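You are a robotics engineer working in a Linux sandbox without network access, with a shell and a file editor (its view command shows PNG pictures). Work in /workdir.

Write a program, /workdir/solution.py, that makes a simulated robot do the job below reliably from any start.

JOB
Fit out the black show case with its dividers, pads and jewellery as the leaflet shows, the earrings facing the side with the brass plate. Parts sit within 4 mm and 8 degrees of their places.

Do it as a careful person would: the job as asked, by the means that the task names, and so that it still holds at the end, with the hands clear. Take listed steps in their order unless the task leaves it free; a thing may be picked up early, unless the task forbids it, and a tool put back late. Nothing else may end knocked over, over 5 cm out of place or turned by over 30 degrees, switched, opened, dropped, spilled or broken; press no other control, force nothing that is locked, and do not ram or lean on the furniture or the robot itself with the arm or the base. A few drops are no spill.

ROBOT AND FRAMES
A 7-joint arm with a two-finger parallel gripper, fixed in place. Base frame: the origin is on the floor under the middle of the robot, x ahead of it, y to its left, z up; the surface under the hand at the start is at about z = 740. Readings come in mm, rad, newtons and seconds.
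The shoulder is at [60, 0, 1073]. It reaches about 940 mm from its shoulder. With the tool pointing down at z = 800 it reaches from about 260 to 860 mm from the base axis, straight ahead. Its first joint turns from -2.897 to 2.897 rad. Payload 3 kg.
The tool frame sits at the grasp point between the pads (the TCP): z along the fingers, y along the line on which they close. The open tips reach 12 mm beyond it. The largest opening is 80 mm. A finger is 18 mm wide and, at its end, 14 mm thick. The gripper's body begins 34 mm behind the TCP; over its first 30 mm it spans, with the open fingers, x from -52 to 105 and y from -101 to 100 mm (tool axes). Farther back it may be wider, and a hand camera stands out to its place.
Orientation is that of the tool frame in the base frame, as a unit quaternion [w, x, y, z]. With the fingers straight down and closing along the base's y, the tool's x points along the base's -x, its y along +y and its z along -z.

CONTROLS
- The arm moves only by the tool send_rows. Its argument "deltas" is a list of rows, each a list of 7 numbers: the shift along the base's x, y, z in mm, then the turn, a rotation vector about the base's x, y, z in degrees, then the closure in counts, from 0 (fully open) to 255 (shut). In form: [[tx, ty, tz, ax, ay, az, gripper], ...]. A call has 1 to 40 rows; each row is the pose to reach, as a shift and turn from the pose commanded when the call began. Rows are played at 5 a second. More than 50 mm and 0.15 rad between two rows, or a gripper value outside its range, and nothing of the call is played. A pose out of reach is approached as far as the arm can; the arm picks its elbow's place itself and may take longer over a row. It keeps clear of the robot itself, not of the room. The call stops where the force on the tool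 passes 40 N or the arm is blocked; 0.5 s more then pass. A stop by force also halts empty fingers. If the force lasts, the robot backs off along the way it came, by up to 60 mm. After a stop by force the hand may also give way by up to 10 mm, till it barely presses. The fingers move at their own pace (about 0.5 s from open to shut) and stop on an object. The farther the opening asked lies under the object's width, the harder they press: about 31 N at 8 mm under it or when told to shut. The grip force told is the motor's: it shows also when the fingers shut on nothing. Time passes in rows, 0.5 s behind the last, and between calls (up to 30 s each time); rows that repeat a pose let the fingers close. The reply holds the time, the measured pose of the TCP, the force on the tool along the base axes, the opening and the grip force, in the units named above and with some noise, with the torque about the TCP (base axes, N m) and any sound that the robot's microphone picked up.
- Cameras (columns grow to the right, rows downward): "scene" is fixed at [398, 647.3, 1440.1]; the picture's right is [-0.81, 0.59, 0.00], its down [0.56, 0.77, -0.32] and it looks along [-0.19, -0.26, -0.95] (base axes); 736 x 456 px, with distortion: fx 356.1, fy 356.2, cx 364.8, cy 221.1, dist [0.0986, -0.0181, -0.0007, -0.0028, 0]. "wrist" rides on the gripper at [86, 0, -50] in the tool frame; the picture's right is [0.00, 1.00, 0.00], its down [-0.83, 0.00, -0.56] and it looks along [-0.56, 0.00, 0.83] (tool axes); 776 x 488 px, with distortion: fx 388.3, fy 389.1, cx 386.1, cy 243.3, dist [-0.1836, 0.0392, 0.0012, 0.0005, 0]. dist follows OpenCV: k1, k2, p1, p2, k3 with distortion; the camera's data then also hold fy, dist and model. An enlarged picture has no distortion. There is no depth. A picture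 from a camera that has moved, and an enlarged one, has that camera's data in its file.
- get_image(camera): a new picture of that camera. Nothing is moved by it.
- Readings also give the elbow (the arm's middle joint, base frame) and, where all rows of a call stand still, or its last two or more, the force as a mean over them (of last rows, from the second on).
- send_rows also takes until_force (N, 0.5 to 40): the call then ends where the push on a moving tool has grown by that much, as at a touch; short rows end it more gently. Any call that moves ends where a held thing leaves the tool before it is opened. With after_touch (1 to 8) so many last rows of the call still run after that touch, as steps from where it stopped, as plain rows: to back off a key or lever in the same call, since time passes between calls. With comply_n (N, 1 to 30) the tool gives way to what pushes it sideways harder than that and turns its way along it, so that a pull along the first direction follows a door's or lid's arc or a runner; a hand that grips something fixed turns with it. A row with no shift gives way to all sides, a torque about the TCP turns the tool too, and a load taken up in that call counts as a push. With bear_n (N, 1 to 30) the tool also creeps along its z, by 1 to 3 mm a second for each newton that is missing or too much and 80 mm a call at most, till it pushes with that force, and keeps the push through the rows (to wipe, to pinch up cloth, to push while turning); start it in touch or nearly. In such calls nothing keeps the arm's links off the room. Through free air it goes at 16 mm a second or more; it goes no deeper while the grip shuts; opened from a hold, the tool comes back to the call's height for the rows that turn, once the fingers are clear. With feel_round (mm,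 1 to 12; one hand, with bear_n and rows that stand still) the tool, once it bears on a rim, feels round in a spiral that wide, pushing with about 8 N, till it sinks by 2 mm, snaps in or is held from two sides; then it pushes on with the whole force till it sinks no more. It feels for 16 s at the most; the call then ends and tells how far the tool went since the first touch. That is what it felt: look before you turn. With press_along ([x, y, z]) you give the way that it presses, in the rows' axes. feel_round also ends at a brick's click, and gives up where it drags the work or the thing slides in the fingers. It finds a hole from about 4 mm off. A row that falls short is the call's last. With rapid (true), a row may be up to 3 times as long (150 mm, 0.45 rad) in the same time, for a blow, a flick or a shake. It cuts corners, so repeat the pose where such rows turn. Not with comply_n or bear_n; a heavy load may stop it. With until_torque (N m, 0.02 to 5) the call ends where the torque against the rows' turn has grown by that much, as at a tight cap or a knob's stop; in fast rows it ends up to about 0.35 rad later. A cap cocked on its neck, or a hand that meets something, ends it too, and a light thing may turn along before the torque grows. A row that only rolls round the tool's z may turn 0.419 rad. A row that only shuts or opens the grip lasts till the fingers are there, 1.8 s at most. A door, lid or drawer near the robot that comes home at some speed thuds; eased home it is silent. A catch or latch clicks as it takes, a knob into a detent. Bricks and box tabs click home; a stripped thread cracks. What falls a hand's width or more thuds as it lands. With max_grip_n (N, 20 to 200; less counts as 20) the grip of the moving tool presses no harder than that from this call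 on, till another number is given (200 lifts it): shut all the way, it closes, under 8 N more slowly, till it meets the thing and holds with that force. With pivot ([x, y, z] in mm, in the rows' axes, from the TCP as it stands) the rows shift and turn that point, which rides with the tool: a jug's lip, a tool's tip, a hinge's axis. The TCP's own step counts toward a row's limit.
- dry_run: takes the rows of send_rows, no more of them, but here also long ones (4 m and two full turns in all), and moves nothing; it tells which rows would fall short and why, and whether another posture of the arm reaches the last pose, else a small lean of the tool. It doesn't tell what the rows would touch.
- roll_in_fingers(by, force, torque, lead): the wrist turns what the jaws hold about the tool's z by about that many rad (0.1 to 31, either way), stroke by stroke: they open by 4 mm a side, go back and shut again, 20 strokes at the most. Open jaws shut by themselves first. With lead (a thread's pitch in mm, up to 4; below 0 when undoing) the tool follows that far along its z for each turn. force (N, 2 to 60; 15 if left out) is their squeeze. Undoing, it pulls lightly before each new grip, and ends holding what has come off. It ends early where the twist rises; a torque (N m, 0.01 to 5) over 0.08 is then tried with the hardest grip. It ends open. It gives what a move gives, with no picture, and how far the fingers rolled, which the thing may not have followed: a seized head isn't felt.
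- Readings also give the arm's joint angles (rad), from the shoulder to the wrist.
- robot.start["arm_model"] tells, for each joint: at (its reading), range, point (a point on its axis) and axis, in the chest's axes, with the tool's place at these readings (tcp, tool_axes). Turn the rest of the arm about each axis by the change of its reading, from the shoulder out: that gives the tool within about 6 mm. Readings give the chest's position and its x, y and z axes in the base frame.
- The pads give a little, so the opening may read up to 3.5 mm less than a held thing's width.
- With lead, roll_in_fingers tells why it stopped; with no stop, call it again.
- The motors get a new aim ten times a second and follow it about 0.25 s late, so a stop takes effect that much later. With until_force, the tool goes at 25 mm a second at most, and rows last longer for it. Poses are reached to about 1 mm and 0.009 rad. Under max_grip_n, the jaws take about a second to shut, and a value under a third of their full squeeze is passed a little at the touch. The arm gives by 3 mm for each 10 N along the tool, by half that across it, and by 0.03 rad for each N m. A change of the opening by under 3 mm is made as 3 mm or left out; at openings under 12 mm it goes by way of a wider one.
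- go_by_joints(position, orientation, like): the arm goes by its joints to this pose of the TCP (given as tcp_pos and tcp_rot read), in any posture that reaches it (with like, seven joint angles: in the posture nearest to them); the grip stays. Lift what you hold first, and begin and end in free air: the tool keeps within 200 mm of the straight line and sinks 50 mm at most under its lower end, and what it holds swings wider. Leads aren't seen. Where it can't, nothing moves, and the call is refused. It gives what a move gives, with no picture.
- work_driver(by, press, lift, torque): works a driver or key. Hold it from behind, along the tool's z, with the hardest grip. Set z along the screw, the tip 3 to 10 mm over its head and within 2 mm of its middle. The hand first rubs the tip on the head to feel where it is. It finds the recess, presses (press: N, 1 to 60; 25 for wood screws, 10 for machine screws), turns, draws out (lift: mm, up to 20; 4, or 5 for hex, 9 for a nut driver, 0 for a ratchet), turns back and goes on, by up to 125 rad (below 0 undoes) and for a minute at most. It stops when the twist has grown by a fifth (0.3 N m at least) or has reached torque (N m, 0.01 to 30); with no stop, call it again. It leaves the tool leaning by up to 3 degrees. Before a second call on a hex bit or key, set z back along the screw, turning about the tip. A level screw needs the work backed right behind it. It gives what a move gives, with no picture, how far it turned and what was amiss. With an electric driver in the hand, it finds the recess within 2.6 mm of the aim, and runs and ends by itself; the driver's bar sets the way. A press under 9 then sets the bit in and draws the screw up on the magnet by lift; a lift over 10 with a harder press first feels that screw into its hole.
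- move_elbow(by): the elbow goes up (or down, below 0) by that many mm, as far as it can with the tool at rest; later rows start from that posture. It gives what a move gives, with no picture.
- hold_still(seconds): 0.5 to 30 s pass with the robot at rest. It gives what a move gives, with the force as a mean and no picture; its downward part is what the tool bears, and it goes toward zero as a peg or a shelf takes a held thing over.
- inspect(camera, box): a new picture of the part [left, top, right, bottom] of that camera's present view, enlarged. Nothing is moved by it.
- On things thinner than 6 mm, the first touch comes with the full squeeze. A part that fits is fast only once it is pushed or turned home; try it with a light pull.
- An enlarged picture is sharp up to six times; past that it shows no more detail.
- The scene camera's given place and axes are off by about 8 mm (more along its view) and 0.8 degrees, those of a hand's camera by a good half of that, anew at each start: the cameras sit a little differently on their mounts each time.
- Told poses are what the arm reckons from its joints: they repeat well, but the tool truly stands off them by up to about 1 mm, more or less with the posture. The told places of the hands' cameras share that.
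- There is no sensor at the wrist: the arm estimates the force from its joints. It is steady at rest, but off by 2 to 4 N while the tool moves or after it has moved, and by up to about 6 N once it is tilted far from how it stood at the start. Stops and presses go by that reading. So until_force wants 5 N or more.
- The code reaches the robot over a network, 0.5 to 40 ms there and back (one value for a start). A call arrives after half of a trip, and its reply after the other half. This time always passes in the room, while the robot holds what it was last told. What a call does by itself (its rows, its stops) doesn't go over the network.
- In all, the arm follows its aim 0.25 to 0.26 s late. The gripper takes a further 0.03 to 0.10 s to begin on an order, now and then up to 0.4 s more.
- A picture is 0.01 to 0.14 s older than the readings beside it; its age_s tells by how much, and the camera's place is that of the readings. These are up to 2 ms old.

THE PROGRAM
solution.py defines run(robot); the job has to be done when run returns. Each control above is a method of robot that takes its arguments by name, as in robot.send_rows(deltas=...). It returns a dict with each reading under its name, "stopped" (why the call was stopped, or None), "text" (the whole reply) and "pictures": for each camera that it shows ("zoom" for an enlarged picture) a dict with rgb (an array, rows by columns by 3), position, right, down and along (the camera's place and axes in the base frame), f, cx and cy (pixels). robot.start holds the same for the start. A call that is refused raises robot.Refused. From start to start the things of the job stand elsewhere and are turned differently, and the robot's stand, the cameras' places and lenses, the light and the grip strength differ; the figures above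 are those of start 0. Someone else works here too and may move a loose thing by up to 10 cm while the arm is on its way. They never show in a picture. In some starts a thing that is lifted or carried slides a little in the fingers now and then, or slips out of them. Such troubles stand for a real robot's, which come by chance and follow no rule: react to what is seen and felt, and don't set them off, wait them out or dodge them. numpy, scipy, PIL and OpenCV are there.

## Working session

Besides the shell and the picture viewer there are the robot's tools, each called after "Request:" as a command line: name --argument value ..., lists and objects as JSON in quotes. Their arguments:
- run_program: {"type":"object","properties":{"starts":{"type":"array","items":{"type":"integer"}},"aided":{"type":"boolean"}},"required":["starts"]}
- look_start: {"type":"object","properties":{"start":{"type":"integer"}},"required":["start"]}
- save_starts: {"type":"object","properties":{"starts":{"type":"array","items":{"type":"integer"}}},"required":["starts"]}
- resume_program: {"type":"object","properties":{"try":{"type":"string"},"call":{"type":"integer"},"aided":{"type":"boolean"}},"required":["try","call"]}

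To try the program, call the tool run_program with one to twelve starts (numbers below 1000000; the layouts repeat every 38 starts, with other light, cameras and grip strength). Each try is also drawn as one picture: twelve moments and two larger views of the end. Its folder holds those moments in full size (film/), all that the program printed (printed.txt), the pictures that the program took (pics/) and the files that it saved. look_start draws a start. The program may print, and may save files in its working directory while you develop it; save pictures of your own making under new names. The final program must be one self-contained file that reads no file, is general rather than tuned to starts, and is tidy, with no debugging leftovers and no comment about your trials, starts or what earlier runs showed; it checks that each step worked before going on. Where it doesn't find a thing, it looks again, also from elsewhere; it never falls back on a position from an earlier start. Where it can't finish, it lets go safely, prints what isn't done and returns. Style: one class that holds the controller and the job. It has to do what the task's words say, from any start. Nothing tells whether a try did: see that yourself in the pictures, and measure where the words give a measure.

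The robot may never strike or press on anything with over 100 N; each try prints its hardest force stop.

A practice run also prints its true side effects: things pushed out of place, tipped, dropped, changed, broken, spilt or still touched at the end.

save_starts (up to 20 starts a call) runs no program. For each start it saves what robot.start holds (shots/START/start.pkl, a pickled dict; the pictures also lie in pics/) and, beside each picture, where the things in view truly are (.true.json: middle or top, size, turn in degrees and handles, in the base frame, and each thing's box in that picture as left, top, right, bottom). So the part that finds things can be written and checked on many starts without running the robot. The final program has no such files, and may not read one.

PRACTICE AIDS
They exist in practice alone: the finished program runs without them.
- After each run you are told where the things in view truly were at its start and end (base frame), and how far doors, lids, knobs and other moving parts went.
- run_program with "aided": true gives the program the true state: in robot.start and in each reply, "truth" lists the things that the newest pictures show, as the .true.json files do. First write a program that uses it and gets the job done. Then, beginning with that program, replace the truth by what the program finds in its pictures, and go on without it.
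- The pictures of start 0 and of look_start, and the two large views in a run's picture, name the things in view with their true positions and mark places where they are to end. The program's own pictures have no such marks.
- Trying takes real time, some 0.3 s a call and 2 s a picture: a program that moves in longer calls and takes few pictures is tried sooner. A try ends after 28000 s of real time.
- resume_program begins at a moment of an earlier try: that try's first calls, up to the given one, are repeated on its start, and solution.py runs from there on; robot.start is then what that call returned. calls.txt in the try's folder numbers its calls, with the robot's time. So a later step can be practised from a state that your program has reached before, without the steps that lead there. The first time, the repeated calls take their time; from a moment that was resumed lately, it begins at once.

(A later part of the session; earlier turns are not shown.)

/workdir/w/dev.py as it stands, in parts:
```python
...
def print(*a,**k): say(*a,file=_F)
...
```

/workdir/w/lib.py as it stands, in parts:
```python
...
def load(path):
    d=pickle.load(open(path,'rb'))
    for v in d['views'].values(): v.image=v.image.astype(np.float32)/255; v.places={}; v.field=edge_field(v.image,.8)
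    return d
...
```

Request:
run_program --starts '[236,250,251,254,256,257,259,261,262,263,264,265]'

```text
start 236: the program ran to its end; ended at 687 s after 510 calls; force stops 0; side effects: none; picture: runs/022_start236/film.png
truly, at the start (base frame, mm): black show case middle [491.0, 366.0, 764.0], turned -45.0 degrees; long divider middle [392.0, 268.0, 765.0], turned -45.0 degrees; short divider middle [367.0, 243.0, 765.0], turned -45.0 degrees; short divider middle [342.0, 219.0, 765.0], turned -45.0 degrees; cream slotted pad middle [397.0, 568.0, 758.0], turned 118.0 degrees; pink earring card middle [781.0, 139.0, 785.0], turned -45.0 degrees; cream slotted pad middle [305.0, 618.0, 758.0], turned -45.0 degrees; black earring card middle [661.0, 260.0, 785.0], turned -45.0 degrees; cream slotted pad middle [304.0, 463.0, 758.0], turned -45.0 degrees; teal earring card middle [721.0, 200.0, 785.0], turned -45.0 degrees; blue finger pad middle [132.0, 466.0, 770.0], turned 101.0 degrees; gold band ring middle [157.0, 601.0, 753.0], turned -24.0 degrees; narrow gold bangle middle [169.0, 335.0, 752.0], turned 104.0 degrees; blue finger pad middle [586.0, 179.0, 770.0], turned -45.0 degrees; silver band ring middle [441.0, 109.0, 753.0], turned 95.0 degrees; narrow silver bangle middle [520.0, 2.0, 755.0], turned -65.0 degrees
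truly, at the end (base frame, mm): black show case middle [491.0, 367.0, 764.0], turned -45.0 degrees; long divider middle [491.0, 367.0, 766.0], turned -45.0 degrees; short divider middle [519.0, 338.0, 766.0], turned -135.0 degrees; short divider middle [463.0, 395.0, 766.0], turned -135.0 degrees; cream slotted pad middle [520.0, 395.0, 764.0], turned 135.0 degrees; pink earring card middle [461.0, 450.0, 794.0], turned -45.0 degrees; cream slotted pad middle [576.0, 338.0, 764.0], turned 135.0 degrees; black earring card middle [517.0, 392.0, 794.0], turned -45.0 degrees; cream slotted pad middle [463.0, 452.0, 764.0], turned -45.0 degrees; teal earring card middle [574.0, 336.0, 794.0], turned -45.0 degrees; blue finger pad middle [406.0, 396.0, 776.0], turned 45.0 degrees; gold band ring middle [407.0, 396.0, 764.0], turned -39.0 degrees; narrow gold bangle middle [463.0, 339.0, 778.0], turned 89.0 degrees; blue finger pad middle [519.0, 282.0, 776.0], turned -45.0 degrees; silver band ring middle [519.0, 283.0, 764.0], turned 95.0 degrees; narrow silver bangle middle [464.0, 338.0, 766.0], turned -51.0 degrees
seated 16 real 1346

start 250: the program ran to its end; ended at 254 s after 372 calls; force stops 0; side effects: none; picture: runs/022_start250/film.png
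truly, at the start (base frame, mm): black show case middle [431.0, 357.0, 764.0], turned -47.0 degrees; long divider middle [329.0, 261.0, 765.0], turned -47.0 degrees; short divider middle [303.0, 237.0, 765.0], turned -47.0 degrees; short divider middle [277.0, 213.0, 765.0], turned -47.0 degrees; cream slotted pad middle [327.0, 534.0, 758.0], turned -47.0 degrees; pink earring card middle [714.0, 121.0, 785.0], turned -47.0 degrees; cream slotted pad middle [209.0, 566.0, 758.0], turned 16.0 degrees; black earring card middle [597.0, 246.0, 785.0], turned -47.0 degrees; cream slotted pad middle [255.0, 468.0, 758.0], turned 40.0 degrees; teal earring card middle [655.0, 184.0, 785.0], turned -47.0 degrees; blue finger pad middle [68.0, 545.0, 770.0], turned -179.0 degrees; gold band ring middle [143.0, 311.0, 750.0], turned 78.0 degrees; narrow gold bangle middle [149.0, 441.0, 755.0], turned -106.0 degrees; blue finger pad middle [506.0, 121.0, 770.0], turned 117.0 degrees; silver band ring middle [569.0, 30.0, 753.0], turned 108.0 degrees; narrow silver bangle middle [541.0, -44.0, 755.0], turned -130.0 degrees
truly, at the end (base frame, mm): black show case middle [431.0, 357.0, 764.0], turned -47.0 degrees; long divider middle [431.0, 357.0, 766.0], turned -47.0 degrees; short divider middle [458.0, 328.0, 766.0], turned -137.0 degrees; short divider middle [404.0, 386.0, 766.0], turned -137.0 degrees; cream slotted pad middle [327.0, 534.0, 758.0], turned -47.0 degrees; pink earring card middle [713.0, 121.0, 785.0], turned -47.0 degrees; cream slotted pad middle [209.0, 566.0, 758.0], turned 16.0 degrees; black earring card middle [597.0, 245.0, 785.0], turned -47.0 degrees; cream slotted pad middle [406.0, 443.0, 764.0], turned -47.0 degrees; teal earring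 card middle [655.0, 183.0, 785.0], turned -47.0 degrees; blue finger pad middle [68.0, 545.0, 770.0], turned -179.0 degrees; gold band ring middle [143.0, 311.0, 750.0], turned 78.0 degrees; narrow gold bangle middle [149.0, 441.0, 755.0], turned -106.0 degrees; blue finger pad middle [506.0, 121.0, 770.0], turned 117.0 degrees; silver band ring middle [569.0, 30.0, 753.0], turned 108.0 degrees; narrow silver bangle middle [541.0, -44.0, 755.0], turned -130.0 degrees
seated 4 real 449

start 251: the program ran to its end; ended at 689 s after 501 calls; force stops 0; side effects: none; picture: runs/022_start251/film.png
truly, at the start (base frame, mm): black show case middle [527.0, 406.0, 764.0], turned -45.0 degrees; long divider middle [429.0, 306.0, 765.0], turned -45.0 degrees; short divider middle [404.0, 282.0, 765.0], turned -45.0 degrees; short divider middle [379.0, 257.0, 765.0], turned -45.0 degrees; cream slotted pad middle [445.0, 596.0, 758.0], turned -41.0 degrees; pink earring card middle [818.0, 180.0, 785.0], turned -45.0 degrees; cream slotted pad middle [340.0, 656.0, 758.0], turned -45.0 degrees; black earring card middle [698.0, 300.0, 785.0], turned -45.0 degrees; cream slotted pad middle [346.0, 480.0, 758.0], turned 135.0 degrees; teal earring card middle [758.0, 240.0, 785.0], turned -45.0 degrees; blue finger pad middle [283.0, 560.0, 770.0], turned -73.0 degrees; gold band ring middle [225.0, 452.0, 753.0], turned 173.0 degrees; narrow gold bangle middle [145.0, 547.0, 755.0], turned -171.0 degrees; blue finger pad middle [623.0, 218.0, 770.0], turned -45.0 degrees; silver band ring middle [736.0, 168.0, 753.0], turned 96.0 degrees; narrow silver bangle middle [509.0, 87.0, 754.0], turned -101.0 degrees
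truly, at the end (base frame, mm): black show case middle [527.0, 406.0, 764.0], turned -45.0 degrees; long divider middle [527.0, 406.0, 766.0], turned -45.0 degrees; short divider middle [555.0, 378.0, 766.0], turned -135.0 degrees; short divider middle [499.0, 434.0, 766.0], turned -135.0 degrees; cream slotted pad middle [555.0, 435.0, 764.0], turned -45.0 degrees; pink earring card middle [496.0, 488.0, 794.0], turned -45.0 degrees; cream slotted pad middle [612.0, 378.0, 764.0], turned 135.0 degrees; black earring card middle [552.0, 433.0, 794.0], turned -45.0 degrees; cream slotted pad middle [498.0, 491.0, 764.0], turned 135.0 degrees; teal earring card middle [610.0, 374.0, 794.0], turned -45.0 degrees; blue finger pad middle [442.0, 434.0, 776.0], turned -45.0 degrees; gold band ring middle [443.0, 434.0, 764.0], turned 157.0 degrees; narrow gold bangle middle [498.0, 378.0, 778.0], turned 159.0 degrees; blue finger pad middle [555.0, 321.0, 776.0], turned -45.0 degrees; silver band ring middle [556.0, 322.0, 764.0], turned 96.0 degrees; narrow silver bangle middle [498.0, 377.0, 766.0], turned -88.0 degrees
seated 16 real 1350

start 254: the program ran to its end; ended at 773 s after 575 calls; force stops 0; side effects: none; picture: runs/022_start254/film.png
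truly, at the start (base frame, mm): black show case middle [494.0, 385.0, 764.0], turned -46.0 degrees; long divider middle [392.0, 288.0, 765.0], turned -46.0 degrees; short divider middle [367.0, 264.0, 765.0], turned -46.0 degrees; short divider middle [342.0, 240.0, 765.0], turned -46.0 degrees; cream slotted pad middle [388.0, 560.0, 758.0], turned -46.0 degrees; pink earring card middle [778.0, 152.0, 785.0], turned -46.0 degrees; cream slotted pad middle [352.0, 667.0, 758.0], turned 41.0 degrees; black earring card middle [661.0, 275.0, 785.0], turned -46.0 degrees; cream slotted pad middle [295.0, 506.0, 758.0], turned -179.0 degrees; teal earring card middle [720.0, 214.0, 785.0], turned -46.0 degrees; blue finger pad middle [127.0, 542.0, 770.0], turned 159.0 degrees; gold band ring middle [203.0, 584.0, 753.0], turned -69.0 degrees; narrow gold bangle middle [202.0, 335.0, 753.0], turned -149.0 degrees; blue finger pad middle [550.0, 154.0, 770.0], turned -42.0 degrees; silver band ring middle [422.0, 109.0, 750.0], turned -39.0 degrees; narrow silver bangle middle [505.0, 15.0, 752.0], turned 57.0 degrees
truly, at the end (base frame, mm): black show case middle [493.0, 385.0, 764.0], turned -46.0 degrees; long divider middle [493.0, 385.0, 766.0], turned -46.0 degrees; short divider middle [521.0, 356.0, 766.0], turned -136.0 degrees; short divider middle [466.0, 414.0, 766.0], turned -136.0 degrees; cream slotted pad middle [522.0, 413.0, 764.0], turned -46.0 degrees; pink earring card middle [465.0, 468.0, 794.0], turned -47.0 degrees; cream slotted pad middle [578.0, 355.0, 764.0], turned -46.0 degrees; black earring card middle [519.0, 411.0, 794.0], turned -46.0 degrees; cream slotted pad middle [467.0, 471.0, 764.0], turned 133.0 degrees; teal earring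 card middle [575.0, 353.0, 794.0], turned -46.0 degrees; blue finger pad middle [520.0, 299.0, 776.0], turned 134.0 degrees; gold band ring middle [410.0, 416.0, 764.0], turned -85.0 degrees; narrow gold bangle middle [465.0, 357.0, 778.0], turned -149.0 degrees; blue finger pad middle [410.0, 416.0, 776.0], turned -46.0 degrees; silver band ring middle [520.0, 299.0, 764.0], turned -84.0 degrees; narrow silver bangle middle [464.0, 357.0, 766.0], turned 72.0 degrees
seated 16 real 1651

start 256: the program ran to its end; ended at 855 s after 650 calls; force stops 0; side effects: none; picture: runs/022_start256/film.png
truly, at the start (base frame, mm): black show case middle [503.0, 352.0, 764.0], turned -45.0 degrees; long divider middle [405.0, 252.0, 765.0], turned -45.0 degrees; short divider middle [380.0, 228.0, 765.0], turned -45.0 degrees; short divider middle [355.0, 203.0, 765.0], turned -45.0 degrees; cream slotted pad middle [370.0, 511.0, 758.0], turned -54.0 degrees; pink earring card middle [794.0, 126.0, 785.0], turned -45.0 degrees; cream slotted pad middle [316.0, 602.0, 758.0], turned -45.0 degrees; black earring card middle [674.0, 246.0, 785.0], turned -45.0 degrees; cream slotted pad middle [281.0, 423.0, 758.0], turned -150.0 degrees; teal earring card middle [734.0, 186.0, 785.0], turned -45.0 degrees; blue finger pad middle [168.0, 556.0, 770.0], turned -155.0 degrees; gold band ring middle [262.0, 291.0, 753.0], turned 151.0 degrees; narrow gold bangle middle [152.0, 410.0, 755.0], turned 37.0 degrees; blue finger pad middle [591.0, 126.0, 770.0], turned 16.0 degrees; silver band ring middle [479.0, 134.0, 753.0], turned 67.0 degrees; narrow silver bangle middle [696.0, 90.0, 755.0], turned 150.0 degrees
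truly, at the end (base frame, mm): black show case middle [504.0, 351.0, 764.0], turned -45.0 degrees; long divider middle [504.0, 351.0, 766.0], turned -45.0 degrees; short divider middle [533.0, 323.0, 766.0], turned -135.0 degrees; short divider middle [476.0, 380.0, 766.0], turned -135.0 degrees; cream slotted pad middle [532.0, 380.0, 764.0], turned -45.0 degrees; pink earring card middle [474.0, 434.0, 794.0], turned -45.0 degrees; cream slotted pad middle [589.0, 323.0, 764.0], turned 135.0 degrees; black earring card middle [530.0, 377.0, 794.0], turned -45.0 degrees; cream slotted pad middle [476.0, 436.0, 764.0], turned -45.0 degrees; teal earring card middle [587.0, 320.0, 794.0], turned -45.0 degrees; blue finger pad middle [533.0, 266.0, 776.0], turned 135.0 degrees; gold band ring middle [420.0, 381.0, 764.0], turned 150.0 degrees; narrow gold bangle middle [476.0, 324.0, 778.0], turned 23.0 degrees; blue finger pad middle [419.0, 380.0, 776.0], turned 45.0 degrees; silver band ring middle [533.0, 267.0, 764.0], turned 67.0 degrees; narrow silver bangle middle [475.0, 324.0, 766.0], turned 165.0 degrees
seated 16 real 1905

start 257: the program ran to its end; ended at 769 s after 559 calls; force stops 0; side effects: none; picture: runs/022_start257/film.png
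truly, at the start (base frame, mm): black show case middle [544.0, 461.0, 764.0], turned -44.0 degrees; long divider middle [446.0, 360.0, 765.0], turned -44.0 degrees; short divider middle [422.0, 335.0, 765.0], turned -44.0 degrees; short divider middle [398.0, 310.0, 765.0], turned -44.0 degrees; cream slotted pad middle [436.0, 623.0, 758.0], turned -127.0 degrees; pink earring card middle [838.0, 241.0, 785.0], turned -44.0 degrees; cream slotted pad middle [383.0, 741.0, 758.0], turned -135.0 degrees; black earring card middle [716.0, 359.0, 785.0], turned -44.0 degrees; cream slotted pad middle [248.0, 495.0, 758.0], turned 55.0 degrees; teal earring card middle [777.0, 300.0, 785.0], turned -44.0 degrees; blue finger pad middle [229.0, 665.0, 770.0], turned -110.0 degrees; gold band ring middle [167.0, 620.0, 753.0], turned -147.0 degrees; narrow gold bangle middle [155.0, 539.0, 755.0], turned -116.0 degrees; blue finger pad middle [776.0, 107.0, 770.0], turned 72.0 degrees; silver band ring middle [641.0, 71.0, 753.0], turned 147.0 degrees; narrow silver bangle middle [527.0, 195.0, 755.0], turned 51.0 degrees
truly, at the end (base frame, mm): black show case middle [544.0, 461.0, 764.0], turned -44.0 degrees; long divider middle [543.0, 462.0, 766.0], turned -44.0 degrees; short divider middle [573.0, 434.0, 766.0], turned -134.0 degrees; short divider middle [515.0, 489.0, 766.0], turned -134.0 degrees; cream slotted pad middle [572.0, 491.0, 764.0], turned -44.0 degrees; pink earring card middle [511.0, 543.0, 794.0], turned -44.0 degrees; cream slotted pad middle [630.0, 434.0, 764.0], turned 136.0 degrees; black earring card middle [569.0, 488.0, 794.0], turned -44.0 degrees; cream slotted pad middle [513.0, 546.0, 764.0], turned 136.0 degrees; teal earring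 card middle [627.0, 432.0, 794.0], turned -44.0 degrees; blue finger pad middle [458.0, 488.0, 776.0], turned -134.0 degrees; gold band ring middle [457.0, 488.0, 764.0], turned -162.0 degrees; narrow gold bangle middle [516.0, 432.0, 778.0], turned -132.0 degrees; blue finger pad middle [573.0, 377.0, 776.0], turned 46.0 degrees; silver band ring middle [574.0, 377.0, 764.0], turned 155.0 degrees; narrow silver bangle middle [515.0, 432.0, 766.0], turned 51.0 degrees
seated 16 real 1551

start 259: the program ran to its end; ended at 809 s after 581 calls; force stops 0; side effects: none; picture: runs/022_start259/film.png
truly, at the start (base frame, mm): black show case middle [423.0, 414.0, 764.0], turned -46.0 degrees; long divider middle [322.0, 317.0, 765.0], turned -46.0 degrees; short divider middle [297.0, 292.0, 765.0], turned -46.0 degrees; short divider middle [272.0, 268.0, 765.0], turned -46.0 degrees; cream slotted pad middle [317.0, 589.0, 758.0], turned -46.0 degrees; pink earring card middle [709.0, 182.0, 785.0], turned -46.0 degrees; cream slotted pad middle [280.0, 701.0, 758.0], turned -6.0 degrees; black earring card middle [591.0, 305.0, 785.0], turned -46.0 degrees; cream slotted pad middle [238.0, 513.0, 758.0], turned -46.0 degrees; teal earring card middle [650.0, 243.0, 785.0], turned -46.0 degrees; blue finger pad middle [91.0, 589.0, 770.0], turned 64.0 degrees; gold band ring middle [49.0, 466.0, 753.0], turned 22.0 degrees; narrow gold bangle middle [144.0, 473.0, 755.0], turned 150.0 degrees; blue finger pad middle [555.0, 201.0, 770.0], turned -83.0 degrees; silver band ring middle [674.0, 135.0, 753.0], turned 1.0 degrees; narrow silver bangle middle [458.0, 148.0, 755.0], turned -20.0 degrees
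truly, at the end (base frame, mm): black show case middle [423.0, 414.0, 764.0], turned -46.0 degrees; long divider middle [424.0, 414.0, 766.0], turned -46.0 degrees; short divider middle [451.0, 385.0, 766.0], turned -136.0 degrees; short divider middle [396.0, 443.0, 766.0], turned -136.0 degrees; cream slotted pad middle [452.0, 442.0, 764.0], turned -47.0 degrees; pink earring card middle [393.0, 497.0, 794.0], turned -46.0 degrees; cream slotted pad middle [508.0, 384.0, 764.0], turned 134.0 degrees; black earring card middle [448.0, 441.0, 794.0], turned -47.0 degrees; cream slotted pad middle [396.0, 499.0, 764.0], turned -46.0 degrees; teal earring card middle [506.0, 382.0, 794.0], turned -46.0 degrees; blue finger pad middle [450.0, 328.0, 776.0], turned 44.0 degrees; gold band ring middle [338.0, 445.0, 764.0], turned 8.0 degrees; narrow gold bangle middle [394.0, 387.0, 778.0], turned 121.0 degrees; blue finger pad middle [338.0, 444.0, 776.0], turned -46.0 degrees; silver band ring middle [450.0, 329.0, 764.0], turned 34.0 degrees; narrow silver bangle middle [394.0, 387.0, 766.0], turned -4.0 degrees
seated 16 real 1678

start 261: the program ran to its end; ended at 711 s after 532 calls; force stops 0; side effects: none; picture: runs/022_start261/film.png
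truly, at the start (base frame, mm): black show case middle [528.0, 396.0, 764.0], turned -45.0 degrees; long divider middle [430.0, 297.0, 765.0], turned -45.0 degrees; short divider middle [405.0, 272.0, 765.0], turned -45.0 degrees; short divider middle [380.0, 248.0, 765.0], turned -45.0 degrees; cream slotted pad middle [436.0, 579.0, 758.0], turned 53.0 degrees; pink earring card middle [819.0, 171.0, 785.0], turned -45.0 degrees; cream slotted pad middle [387.0, 696.0, 757.0], turned 48.0 degrees; black earring card middle [699.0, 291.0, 785.0], turned -45.0 degrees; cream slotted pad middle [341.0, 492.0, 758.0], turned -45.0 degrees; teal earring card middle [759.0, 231.0, 785.0], turned -45.0 degrees; blue finger pad middle [250.0, 399.0, 770.0], turned -37.0 degrees; gold band ring middle [165.0, 464.0, 753.0], turned -133.0 degrees; narrow gold bangle middle [249.0, 692.0, 755.0], turned -57.0 degrees; blue finger pad middle [624.0, 209.0, 770.0], turned -45.0 degrees; silver band ring middle [651.0, 22.0, 753.0], turned -46.0 degrees; narrow silver bangle middle [547.0, 154.0, 755.0], turned 27.0 degrees
truly, at the end (base frame, mm): black show case middle [528.0, 396.0, 764.0], turned -45.0 degrees; long divider middle [528.0, 397.0, 766.0], turned -45.0 degrees; short divider middle [557.0, 368.0, 766.0], turned -135.0 degrees; short divider middle [500.0, 425.0, 766.0], turned -135.0 degrees; cream slotted pad middle [557.0, 425.0, 764.0], turned 135.0 degrees; pink earring card middle [497.0, 478.0, 794.0], turned -45.0 degrees; cream slotted pad middle [614.0, 368.0, 764.0], turned -45.0 degrees; black earring card middle [554.0, 423.0, 794.0], turned -45.0 degrees; cream slotted pad middle [499.0, 481.0, 764.0], turned -45.0 degrees; teal earring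 card middle [611.0, 365.0, 794.0], turned -45.0 degrees; blue finger pad middle [444.0, 425.0, 776.0], turned -45.0 degrees; gold band ring middle [444.0, 425.0, 764.0], turned -148.0 degrees; narrow gold bangle middle [501.0, 368.0, 778.0], turned -72.0 degrees; blue finger pad middle [557.0, 313.0, 776.0], turned -45.0 degrees; silver band ring middle [557.0, 313.0, 764.0], turned -31.0 degrees; narrow silver bangle middle [500.0, 366.0, 766.0], turned 42.0 degrees
seated 16 real 1475

start 262: the program ran to its end; ended at 785 s after 588 calls; force stops 0; side effects: none; picture: runs/022_start262/film.png
truly, at the start (base frame, mm): black show case middle [550.0, 317.0, 764.0], turned -42.0 degrees; long divider middle [456.0, 214.0, 765.0], turned -42.0 degrees; short divider middle [432.0, 188.0, 765.0], turned -42.0 degrees; short divider middle [409.0, 162.0, 765.0], turned -42.0 degrees; cream slotted pad middle [449.0, 509.0, 758.0], turned 14.0 degrees; pink earring card middle [851.0, 106.0, 785.0], turned -42.0 degrees; cream slotted pad middle [369.0, 603.0, 758.0], turned 97.0 degrees; black earring card middle [725.0, 220.0, 785.0], turned -42.0 degrees; cream slotted pad middle [358.0, 404.0, 758.0], turned -42.0 degrees; teal earring card middle [788.0, 163.0, 785.0], turned -42.0 degrees; blue finger pad middle [294.0, 481.0, 770.0], turned -12.0 degrees; gold band ring middle [192.0, 449.0, 753.0], turned 131.0 degrees; narrow gold bangle middle [271.0, 314.0, 755.0], turned 180.0 degrees; blue finger pad middle [648.0, 100.0, 770.0], turned -13.0 degrees; silver band ring middle [637.0, -63.0, 753.0], turned 118.0 degrees; narrow silver bangle middle [557.0, -10.0, 754.0], turned 138.0 degrees
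truly, at the end (base frame, mm): black show case middle [550.0, 317.0, 764.0], turned -42.0 degrees; long divider middle [550.0, 317.0, 766.0], turned -42.0 degrees; short divider middle [580.0, 290.0, 766.0], turned -132.0 degrees; short divider middle [521.0, 345.0, 766.0], turned -132.0 degrees; cream slotted pad middle [577.0, 347.0, 764.0], turned 138.0 degrees; pink earring card middle [515.0, 398.0, 794.0], turned -42.0 degrees; cream slotted pad middle [636.0, 293.0, 764.0], turned -42.0 degrees; black earring card middle [574.0, 345.0, 794.0], turned -42.0 degrees; cream slotted pad middle [518.0, 400.0, 764.0], turned -42.0 degrees; teal earring card middle [633.0, 292.0, 794.0], turned -42.0 degrees; blue finger pad middle [465.0, 341.0, 776.0], turned -42.0 degrees; gold band ring middle [465.0, 343.0, 764.0], turned 116.0 degrees; narrow gold bangle middle [524.0, 287.0, 778.0], turned 171.0 degrees; blue finger pad middle [582.0, 234.0, 776.0], turned -42.0 degrees; silver band ring middle [583.0, 235.0, 764.0], turned 133.0 degrees; narrow silver bangle middle [523.0, 288.0, 766.0], turned 153.0 degrees
seated 16 real 1605

start 263: the program ran to its end; ended at 736 s after 550 calls; force stops 0; side effects: none; picture: runs/022_start263/film.png
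truly, at the start (base frame, mm): black show case middle [522.0, 334.0, 764.0], turned -46.0 degrees; long divider middle [422.0, 235.0, 765.0], turned -46.0 degrees; short divider middle [397.0, 211.0, 765.0], turned -46.0 degrees; short divider middle [372.0, 186.0, 765.0], turned -46.0 degrees; cream slotted pad middle [436.0, 532.0, 758.0], turned -4.0 degrees; pink earring card middle [810.0, 105.0, 785.0], turned -46.0 degrees; cream slotted pad middle [353.0, 619.0, 758.0], turned 174.0 degrees; black earring card middle [691.0, 227.0, 785.0], turned -46.0 degrees; cream slotted pad middle [285.0, 389.0, 758.0], turned -141.0 degrees; teal earring card middle [751.0, 166.0, 785.0], turned -46.0 degrees; blue finger pad middle [258.0, 509.0, 770.0], turned -46.0 degrees; gold band ring middle [151.0, 506.0, 753.0], turned -53.0 degrees; narrow gold bangle middle [254.0, 286.0, 755.0], turned -140.0 degrees; blue finger pad middle [654.0, 169.0, 770.0], turned -50.0 degrees; silver band ring middle [662.0, -33.0, 753.0], turned 8.0 degrees; narrow silver bangle middle [584.0, 55.0, 755.0], turned -44.0 degrees
truly, at the end (base frame, mm): black show case middle [522.0, 334.0, 764.0], turned -46.0 degrees; long divider middle [522.0, 334.0, 766.0], turned -46.0 degrees; short divider middle [550.0, 306.0, 766.0], turned -135.0 degrees; short divider middle [494.0, 363.0, 766.0], turned -136.0 degrees; cream slotted pad middle [550.0, 362.0, 764.0], turned -46.0 degrees; pink earring card middle [492.0, 417.0, 794.0], turned -45.0 degrees; cream slotted pad middle [607.0, 304.0, 764.0], turned 134.0 degrees; black earring card middle [547.0, 361.0, 794.0], turned -46.0 degrees; cream slotted pad middle [494.0, 419.0, 764.0], turned -45.0 degrees; teal earring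 card middle [604.0, 302.0, 794.0], turned -46.0 degrees; blue finger pad middle [437.0, 363.0, 776.0], turned -45.0 degrees; gold band ring middle [437.0, 363.0, 764.0], turned -69.0 degrees; narrow gold bangle middle [492.0, 306.0, 778.0], turned -140.0 degrees; blue finger pad middle [549.0, 249.0, 776.0], turned -45.0 degrees; silver band ring middle [549.0, 249.0, 764.0], turned 19.0 degrees; narrow silver bangle middle [493.0, 305.0, 766.0], turned -30.0 degrees
seated 16 real 1474

start 264: the program ran to its end; ended at 687 s after 506 calls; force stops 0; side effects: none; picture: runs/022_start264/film.png
truly, at the start (base frame, mm): black show case middle [547.0, 397.0, 764.0], turned -45.0 degrees; long divider middle [449.0, 297.0, 765.0], turned -45.0 degrees; short divider middle [424.0, 273.0, 765.0], turned -45.0 degrees; short divider middle [400.0, 248.0, 765.0], turned -45.0 degrees; cream slotted pad middle [437.0, 570.0, 758.0], turned -45.0 degrees; pink earring card middle [839.0, 173.0, 785.0], turned -45.0 degrees; cream slotted pad middle [414.0, 690.0, 757.0], turned -47.0 degrees; black earring card middle [718.0, 293.0, 785.0], turned -45.0 degrees; cream slotted pad middle [305.0, 479.0, 758.0], turned 106.0 degrees; teal earring card middle [779.0, 233.0, 785.0], turned -45.0 degrees; blue finger pad middle [254.0, 587.0, 770.0], turned -159.0 degrees; gold band ring middle [270.0, 348.0, 753.0], turned -118.0 degrees; narrow gold bangle middle [146.0, 460.0, 754.0], turned -102.0 degrees; blue finger pad middle [702.0, 191.0, 770.0], turned -158.0 degrees; silver band ring middle [506.0, 137.0, 753.0], turned -34.0 degrees; narrow silver bangle middle [782.0, 98.0, 755.0], turned 38.0 degrees
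truly, at the end (base frame, mm): black show case middle [547.0, 397.0, 764.0], turned -45.0 degrees; long divider middle [547.0, 397.0, 766.0], turned -45.0 degrees; short divider middle [576.0, 369.0, 766.0], turned -135.0 degrees; short divider middle [519.0, 425.0, 766.0], turned -135.0 degrees; cream slotted pad middle [576.0, 426.0, 764.0], turned -44.0 degrees; pink earring card middle [516.0, 480.0, 794.0], turned -45.0 degrees; cream slotted pad middle [631.0, 369.0, 764.0], turned -45.0 degrees; black earring card middle [573.0, 423.0, 794.0], turned -44.0 degrees; cream slotted pad middle [519.0, 481.0, 764.0], turned 135.0 degrees; teal earring card middle [629.0, 367.0, 794.0], turned -45.0 degrees; blue finger pad middle [463.0, 425.0, 776.0], turned -135.0 degrees; gold band ring middle [463.0, 426.0, 764.0], turned -133.0 degrees; narrow gold bangle middle [519.0, 369.0, 778.0], turned -103.0 degrees; blue finger pad middle [576.0, 313.0, 776.0], turned -135.0 degrees; silver band ring middle [577.0, 313.0, 764.0], turned -34.0 degrees; narrow silver bangle middle [519.0, 370.0, 766.0], turned 53.0 degrees
seated 16 real 1386

start 265: the program ran to its end; ended at 827 s after 623 calls; force stops 0; side effects: none; picture: runs/022_start265/film.png
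truly, at the start (base frame, mm): black show case middle [591.0, 421.0, 764.0], turned -46.0 degrees; long divider middle [491.0, 324.0, 765.0], turned -46.0 degrees; short divider middle [466.0, 299.0, 765.0], turned -46.0 degrees; short divider middle [440.0, 275.0, 765.0], turned -46.0 degrees; cream slotted pad middle [484.0, 596.0, 758.0], turned -46.0 degrees; pink earring card middle [878.0, 191.0, 785.0], turned -46.0 degrees; cream slotted pad middle [408.0, 675.0, 758.0], turned -46.0 degrees; black earring card middle [760.0, 313.0, 785.0], turned -46.0 degrees; cream slotted pad middle [348.0, 460.0, 758.0], turned 120.0 degrees; teal earring card middle [819.0, 252.0, 785.0], turned -46.0 degrees; blue finger pad middle [329.0, 599.0, 770.0], turned -46.0 degrees; gold band ring middle [236.0, 519.0, 753.0], turned -168.0 degrees; narrow gold bangle middle [268.0, 396.0, 752.0], turned -107.0 degrees; blue finger pad middle [693.0, 205.0, 770.0], turned 139.0 degrees; silver band ring middle [664.0, 136.0, 753.0], turned -159.0 degrees; narrow silver bangle middle [602.0, 61.0, 753.0], turned -115.0 degrees
truly, at the end (base frame, mm): black show case middle [591.0, 421.0, 764.0], turned -46.0 degrees; long divider middle [592.0, 421.0, 766.0], turned -46.0 degrees; short divider middle [619.0, 393.0, 766.0], turned -136.0 degrees; short divider middle [564.0, 450.0, 766.0], turned -136.0 degrees; cream slotted pad middle [620.0, 449.0, 764.0], turned -46.0 degrees; pink earring card middle [562.0, 503.0, 794.0], turned -46.0 degrees; cream slotted pad middle [676.0, 391.0, 764.0], turned 134.0 degrees; black earring card middle [618.0, 446.0, 794.0], turned -46.0 degrees; cream slotted pad middle [564.0, 507.0, 764.0], turned 134.0 degrees; teal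 earring card middle [674.0, 388.0, 794.0], turned -46.0 degrees; blue finger pad middle [507.0, 451.0, 776.0], turned -46.0 degrees; gold band ring middle [507.0, 452.0, 764.0], turned -173.0 degrees; narrow gold bangle middle [562.0, 394.0, 778.0], turned -122.0 degrees; blue finger pad middle [618.0, 337.0, 776.0], turned 134.0 degrees; silver band ring middle [619.0, 337.0, 764.0], turned -160.0 degrees; narrow silver bangle middle [562.0, 393.0, 766.0], turned -103.0 degrees
seated 16 real 1682
```

```bash
cd /workdir; sed -n '/== step 4/,$p' runs/022_start250/dev.txt | cut -c1-220 | head -60; for r in runs/022_*; do echo $r $(grep -c '^   take' $r/dev.txt) $(grep -c 'False\|None' $r/dev.txt) $(grep -c bring_nearer $r/dev.txt); done
```

```text
== step 4 cream/cream call 167 t 227 real 400
      elbow -316
      elbow -316 P(193.4 503.0 857.0 y-106.42 t152.5) P(192.6 503.0 857.0 y-106.33 t152.2)
   examine cream -> view31 crea:0.82  v31
   plan cream cream/cream -> None   v31
   plan cream -> None   v31
   bring_nearer cream view31 -> False   v31
      elbow -317
      elbow -317 P(192.1 502.2 857.2 y-106.42 t152.5) P(191.9 502.4 856.8 y-106.33 t152.2)
   examine cream -> view32 crea:0.82  v32
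   plan cream cream/cream -> None   v32
   plan cream -> None   v32
   bring_nearer cream view32 -> False   v32
   fit_part cream/cream -> False crea:0.82 crea:0.82  v32
   retreat -> None   v32
Not done: the cream at [ 0. 40.] mm in the case.
Not done: the cream at [80. 40.] mm in the case.
Not done: the blue at [-80. -40.] mm in the case.
Not done: the red at [  0. -40.] mm in the case.
Not done: the blue at [ 80. -40.] mm in the case.
Not done: the silver bangle at [  0. -40.] mm in the case.
Not done: the gold ring at [-80. -40.] mm in the case.
Not done: the gold bangle at [  0. -40.] mm in the case.
Not done: the silver ring at [ 80. -40.] mm in the case.
Not done: the black card at [ 0. 40.] mm in the case.
Not done: the teal card at [80. 40.] mm in the case.
Not done: the pink card at [-80.  40.] mm in the case.
end t 254 real 449
runs/022_start236 16 18 0
runs/022_start250 4 12 2
runs/022_start251 16 17 0
runs/022_start254 16 20 0
runs/022_start256 17 26 0
runs/022_start257 18 21 0
runs/022_start259 18 23 0
runs/022_start261 16 17 0
runs/022_start262 19 23 0
runs/022_start263 17 19 0
runs/022_start264 16 18 0
runs/022_start265 19 19 1
```

```bash
cd /workdir; sed -n '/== step 3/,/== step 4/p' runs/022_start250/dev.txt | cut -c1-220 | head -60; grep -h elbow runs/02[02]_*/dev.txt | cut -c1-30 | paste - - | awk '{print $2,$4}' | tr '\n' ';'; python - <<'E'
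import pickle,numpy as np
np.set_printoptions(precision=2,suppress=True,linewidth=170)
L=pickle.load(open('/workdir/runs/022_start250/log.pkl','rb'))
for i,v in enumerate(L['views']):
    if i>20: print(i,v['call'],np.array(v['q']),v['tool'][:3,3])
E
sed -n 150,180p runs/022_start250/calls.txt | cut -c1-150
```

```text
== step 3 cream/cream call 117 t 189 real 363
      elbow -303
      elbow -303 P(243.7 453.7 874.4 y-136.17 t176.2) P(242.7 453.7 874.9 y-136.33 t176.2)
   examine cream -> view26 crea:0.81  v26
   plan cream cream/cream -> plan(c6.0 lean 8/8 yaw 130/43 open 66 drop14)   v26
   take cream plan(c6.0 lean 8/8 yaw 130/43 open 66 drop14) -> True crea:0.73 open 53.5 v27
      held 0.75 0.763 P(0.3 0.5 -0.5 y0.14 t0.6) P(1.1 -0.4 -1.2 y-0.15 t0.8)
      miss [ -0.59   0.1  -32.94  -1.03   0.55 -32.4 ]
      held 0.75 0.776 P(0.3 0.5 -0.4 y0.05 t0.5) P(1.1 -0.1 -1.1 y-0.27 t0.7)
      miss [ 0.22  0.06  0.43  0.3  -0.02  0.09]
   line_up cream/cream P(0.0 0.0 0.0 y180.00 t0.0) -> P(404.5 443.0 753.6 y-46.97 t0.0) case:0.87 case:0.87 crea:0.75 crea:0.78 case:0.86 case:0.86  v29
      insert None 14.3 [-0.5  0.1 -1.3]
   insert cream/cream plan(c6.0 lean 8/8 yaw 130/43 open 66 drop14) -> True  F [-0.5  0.1 -1.3] v29
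      elbow -267
      elbow -229 P(403.8 439.5 881.8 y-136.41 t175.6) P(403.8 439.6 882.2 y-136.33 t175.8)
      seat [-0.37 -0.29 -0.48] 0.518 0.927
   check_seat cream cream/cream -> True case:0.83 case:0.83 crea:0.93 crea:0.92  v30
== step 4 cream/cream call 167 t 227 real 400
-73 -54.6;-86.2 -65.6;-76.6 -35.4;119 27.3;98.2 60.5;-81.8 -67.8;95 78.9;-93.8 -51.8;84.7 8.3;81.3 63;-107 -44.3;168 50.8;70.5 41.2;-105 -56.9;81.7 29.8;-78.4 -78.4;-76.9 -56.3;-70.2 -70.2;-70.3 -69.9;-117 -59.9;-70.9 -70.9;-74.8 -49.4;-88.1 -63.7;99 79.1;-126 -125;-119 -65.7;-90.9 -71.8;-123 -121;-106 -35.2;-114 -113;87.9 28.9;116 116;108 44.6;111 111;-125 -78.5;-90.3 -63.6;175 42.5;90.3 73;135 30.6;88.6 75.3;188 60.2;95.1 48.1;137 63.8;96.9 40.6;167 73.4;-87.2 -64.1;215 54.5;89.8 67.8;119 61.8;-125 -125;129 30.4;150 150;263 67;-228 -29.5;140 77;80.2 59.3;108 43.8;106 41.1;115 57.4;120 58.3;113 41.7;79.2 40.2;97.6 97.6;-80.6 -59.1;70.3 32;-140 -138;-264 -82.4;-303 -303;-267 -229;-316 -316;-317 -317;126 60.3;-79.6 -56.7;200 49.4;76 47.8;70.9 70.9;205 48.8;84.9 42.4;115 62.8;88.7 66.2;124 124;98.2 98.2;106 44.8;-80.6 -58.2;190 43.4;75.9 54;-72.1 -51.6;178 8.59;-102 -53.5;79.9 22.4;83.3 31.7;21 96 [ 1.36 -0.7  -0.8   3.03 -0.77  0.73  0.54] [270.6 206.  921.4]
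22 100 [ 2.37 -0.32 -1.88  2.83 -0.97  0.36 -0.91] [312.3 226.2 817.1]
23 106 [ 2.69 -0.65 -2.06  2.33 -0.95  0.71  0.58] [446.2 317.5 836. ]
24 109 [ 2.69 -0.79 -2.09  2.29 -1.12  0.76  0.68] [446.4 317.1 803.9]
25 117 [ 2.66 -0.34 -2.14  2.27 -0.14  0.74 -1.72] [504.7 279.7 914.7]
26 123 [ 2.85 -1.38 -1.6   2.35 -1.52  1.4   1.3 ] [243.7 453.7 874.4]
27 150 [ 2.86 -1.46 -1.76  2.28 -1.57  1.23 -0.28] [255.6 467.3 814.4]
28 156 [ 2.74 -1.4  -1.72  2.15 -1.63  1.28  1.01] [403.9 442.6 837.9]
29 159 [ 2.76 -1.43 -1.78  2.13 -1.67  1.24  1.01] [404.5 441.9 805.1]
30 167 [ 2.85 -1.01 -1.81  2.05 -1.08  1.19  0.81] [404.2 439.6 882.5]
31 188 [ 2.86 -1.65 -1.7   2.48 -2.12  1.27  0.98] [193.4 503.  857. ]
32 289 [ 2.86 -1.65 -1.7   2.48 -2.12  1.27  0.98] [192.1 502.2 857.2]
150 203.6 s get_image
151 206.2 s send_rows
152 207.2 s send_rows
153 208.7 s send_rows
154 212.5 s send_rows
155 213.5 s hold_still
156 213.6 s get_image
157 216.2 s send_rows
158 217.3 s hold_still
159 217.3 s get_image
160 220.7 s send_rows
161 221.7 s send_rows
162 223.2 s send_rows
163 223.2 s dry_run
164 224.6 s send_rows
165 225.9 s move_elbow
166 226.9 s hold_still
167 226.9 s get_image
168 227.7 s dry_run
169 227.8 s dry_run
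170 227.8 s dry_run
171 227.8 s dry_run
172 227.9 s dry_run
173 227.9 s dry_run
174 228.0 s dry_run
175 228.0 s dry_run
176 228.1 s dry_run
177 228.1 s dry_run
178 228.2 s dry_run
179 228.2 s dry_run
180 228.2 s dry_run
```

```bash
cd /workdir; python - <<'E'
import pickle,numpy as np,glob
np.set_printoptions(precision=2,suppress=True,linewidth=170)
for r in sorted(glob.glob('/workdir/runs/02[02]_*/log.pkl')):
    L=pickle.load(open(r,'rb'))
    q=np.array([v['q'] for v in L['views']]); 
    big=np.where(np.abs(q[:,2])>1.0)[0]
    print(r[14:26],len(q),'q1',q[:,0].min().round(2),q[:,0].max().round(2),'q3',q[:,2].min().round(2),q[:,2].max().round(2),'q5',np.abs(q[:,4]).max().round(2),'n>1',len(big),'n>1.4',(np.abs(q[:,2])>1.4).sum(), 'aside',np.abs(316*np.sin(q[:,1])*np.sin(q[:,2])).max().round())
L=pickle.load(open('/workdir/runs/022_start250/log.pkl','rb'))
for i,v in enumerate(L['views'][8:24]):
    print(i+8,v['call'],np.array(v['q']),v['tool'][:3,3])
E
sed -n 1,60p runs/022_start250/dev.txt | grep -v 'held\|miss' | cut -c1-170
```

```text
020_start165 155 q1 -0.14 1.44 q3 -0.52 0.7 q5 1.01 n>1 0 n>1.4 0 aside 164.0
020_start190 176 q1 -0.35 1.15 q3 -0.51 0.8 q5 0.64 n>1 0 n>1.4 0 aside 168.0
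020_start193 191 q1 -0.42 1.62 q3 -0.61 1.03 q5 0.7 n>1 1 n>1.4 0 aside 169.0
020_start196 183 q1 -0.18 1.09 q3 -0.3 0.75 q5 1.06 n>1 0 n>1.4 0 aside 156.0
020_start199 148 q1 -0.47 1.42 q3 -0.72 0.68 q5 0.62 n>1 0 n>1.4 0 aside 135.0
020_start202 180 q1 -0.46 1.0 q3 -0.17 0.9 q5 0.58 n>1 0 n>1.4 0 aside 95.0
020_start205 185 q1 -0.12 1.23 q3 -0.35 0.7 q5 0.55 n>1 0 n>1.4 0 aside 98.0
020_start211 193 q1 -2.71 0.53 q3 -0.73 2.83 q5 1.19 n>1 29 n>1.4 28 aside 237.0
020_start217 418 q1 -0.43 1.04 q3 -0.08 0.9 q5 0.6 n>1 0 n>1.4 0 aside 139.0
020_start220 193 q1 -0.34 1.05 q3 -0.25 0.96 q5 1.5 n>1 0 n>1.4 0 aside 118.0
022_start236 112 q1 -0.51 1.26 q3 -0.46 0.71 q5 1.61 n>1 0 n>1.4 0 aside 130.0
022_start250 33 q1 0.26 2.86 q3 -2.14 0.64 q5 2.12 n>1 11 n>1.4 11 aside 312.0
022_start251 111 q1 0.06 1.47 q3 -0.45 0.64 q5 1.07 n>1 0 n>1.4 0 aside 97.0
022_start254 128 q1 -0.7 1.52 q3 -0.84 1.1 q5 1.67 n>1 1 n>1.4 0 aside 143.0
022_start256 141 q1 -0.12 1.46 q3 -0.85 0.86 q5 0.81 n>1 0 n>1.4 0 aside 140.0
022_start257 123 q1 0.18 1.3 q3 -0.53 0.56 q5 0.45 n>1 0 n>1.4 0 aside 109.0
022_start259 127 q1 -0.14 1.21 q3 -0.14 0.98 q5 0.72 n>1 0 n>1.4 0 aside 145.0
022_start261 119 q1 -0.24 1.14 q3 -0.37 1.06 q5 0.51 n>1 1 n>1.4 0 aside 90.0
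022_start262 129 q1 0.0 1.3 q3 -0.78 0.61 q5 0.96 n>1 0 n>1.4 0 aside 136.0
022_start263 125 q1 -0.28 0.95 q3 -0.24 0.84 q5 0.76 n>1 0 n>1.4 0 aside 160.0
022_start264 108 q1 -0.25 1.29 q3 -0.71 1.04 q5 1.22 n>1 1 n>1.4 0 aside 138.0
022_start265 140 q1 -0.14 1.21 q3 -0.3 0.54 q5 0.53 n>1 0 n>1.4 0 aside 91.0
8 37 [ 0.6  -0.67  0.22  3.01  0.2   0.73 -0.12] [277.5 212.1 959.3]
9 42 [ 0.67  0.11 -0.03  2.79  0.01  0.24 -1.7 ] [363.7 223.5 817.1]
10 48 [ 0.69  0.33 -0.03  2.34  0.02  0.48 -1.67] [465.7 318.3 835.8]
11 51 [ 0.69  0.4  -0.02  2.33  0.    0.41 -1.66] [466.2 318.2 804.5]
12 54 [ 0.68  0.4  -0.01  2.33  0.02  0.41 -1.68] [466.3 318.3 804.9]
13 57 [ 0.68  0.4  -0.02  2.33  0.01  0.4  -1.66] [466.2 318.9 804.5]
14 64 [ 0.76 -0.25  0.    2.79 -0.    0.4   0.01] [361.  288.7 947.2]
15 68 [ 0.8  -0.56 -0.03  3.02 -0.02  0.76  0.04] [261.  196.7 926.3]
16 72 [ 1.27 -0.03 -0.57  3.   -0.1   0.16 -1.52] [287.5 203.  817.7]
17 78 [ 1.54  0.38 -0.64  2.37  0.47  0.51 -0.25] [391.6 376.  835.8]
18 81 [ 1.5   0.47 -0.58  2.35  0.58  0.46 -0.31] [392.9 377.1 804. ]
19 84 [ 1.49  0.47 -0.58  2.35  0.57  0.46 -0.31] [392.9 376.9 804.4]
20 91 [ 1.09  0.17 -0.41  2.31  0.42  0.74 -1.97] [449.7 338.3 914.6]
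21 96 [ 1.36 -0.7  -0.8   3.03 -0.77  0.73  0.54] [270.6 206.  921.4]
22 100 [ 2.37 -0.32 -1.88  2.83 -0.97  0.36 -0.91] [312.3 226.2 817.1]
23 106 [ 2.69 -0.65 -2.06  2.33 -0.95  0.71  0.58] [446.2 317.5 836. ]
      elbow 70.3
      elbow 32 P(321.2 252.9 1065.5 y-136.42 t168.0) P(321.4 252.9 1065.9 y-136.33 t167.9)
   prepare -> True bang:0.59 ring:0.68 ring:0.51 ring:0.72 ring:0.73 ring:0.68  v7
== step 0 long/pale wood call 33 t 40 real 231
   examine pale wood long -> view8 long:0.98  v8
   plan pale wood long long/pale wood -> plan(c0.6 lean 0/0 yaw 133/133 open 16)   v8
   take pale wood long plan(c0.6 lean 0/0 yaw 133/133 open 16) -> True long:0.96 open 3.2 v9
   line_up long/pale wood P(0.0 0.0 0.0 y180.00 t0.0) -> P(430.5 356.2 754.2 y-46.94 t0.3) case:0.94 case:0.94 long:0.90 long:0.90 case:0.94 case:0.94  v13
   ! call 58 stopped in row 18: touch F [0.6, 0.6, 0.0] open 3.2 at [466.2, 319.0, 777.2] 
      insert None 0.784 [0.6 0.6 0. ]
   insert long/pale wood plan(c0.6 lean 0/0 yaw 133/133 open 16) -> True  F [0.6 0.6 0. ] v13
      seat [0.   0.05 0.52] 0.968 0.964
   check_seat pale wood long long/pale wood -> True case:0.91 case:0.91 long:0.96 long:0.96  v14
== step 1 short/pale wood call 64 t 110 real 279
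   examine pale wood short -> view15 shor:0.99  v15
   plan pale wood short short/pale wood -> plan(c1.1 lean 0/0 yaw 133/43 open 16)   v15
   take pale wood short plan(c1.1 lean 0/0 yaw 133/43 open 16) -> True shor:0.95 open 3.2 v16
   line_up short/pale wood P(0.0 0.0 0.0 y0.00 t0.0) -> P(402.9 386.4 754.2 y42.90 t0.1) case:0.85 case:0.85 shor:0.97 shor:0.97 case:0.85 case:0.85  v19
      insert None -0.264 [-1.8  1.3  2. ]
   insert short/pale wood plan(c1.1 lean 0/0 yaw 133/43 open 16) -> True  F [-1.8  1.3  2. ] v19
      seat [-0.    0.1   0.18] 2.57 0.983
   check_seat pale wood short short/pale wood -> True case:0.85 case:0.85 shor:0.98 shor:0.96  v20
== step 2 short/pale wood call 91 t 149 real 324
      elbow -140
      elbow -138 P(270.6 206.0 921.4 y-136.92 t176.1) P(271.0 205.6 921.8 y-136.89 t176.2)
   examine pale wood short -> view21 shor:0.98  v21
   plan pale wood short short/pale wood -> plan(c1.1 lean 0/0 yaw 133/43 open 16)   v21
   take pale wood short plan(c1.1 lean 0/0 yaw 133/43 open 16) -> True shor:0.91 open 3.2 v22
   line_up short/pale wood P(0.0 0.0 0.0 y-0.00 t0.0) -> P(457.3 327.9 753.8 y42.94 t0.1) case:0.86 case:0.86 shor:0.98 shor:0.98 case:0.87 case:0.87  v24
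   ! call 110 stopped in row 26: touch F [-0.5, 0.8, -0.9] open 3.2 at [446.3, 317.4, 776.2] 
      insert None 0.264 [-0.5  0.8 -0.9]
   insert short/pale wood plan(c1.1 lean 0/0 yaw 133/43 open 16) -> True  F [-0.5  0.8 -0.9] v24
      elbow -264
      elbow -82.4 P(504.6 279.9 915.1 y-47.04 t168.3) P(504.6 279.6 914.8 y-47.06 t168.2)
      seat [0.   0.2  0.27] 2.4 0.99
   check_seat pale wood short short/pale wood -> True case:0.86 case:0.86 shor:0.99 shor:0.96  v25
== step 3 cream/cream call 117 t 189 real 363
      elbow -303
      elbow -303 P(243.7 453.7 874.4 y-136.17 t176.2) P(242.7 453.7 874.9 y-136.33 t176.2)
   examine cream -> view26 crea:0.81  v26
   plan cream cream/cream -> plan(c6.0 lean 8/8 yaw 130/43 open 66 drop14)   v26
   take cream plan(c6.0 lean 8/8 yaw 130/43 open 66 drop14) -> True crea:0.73 open 53.5 v27
```

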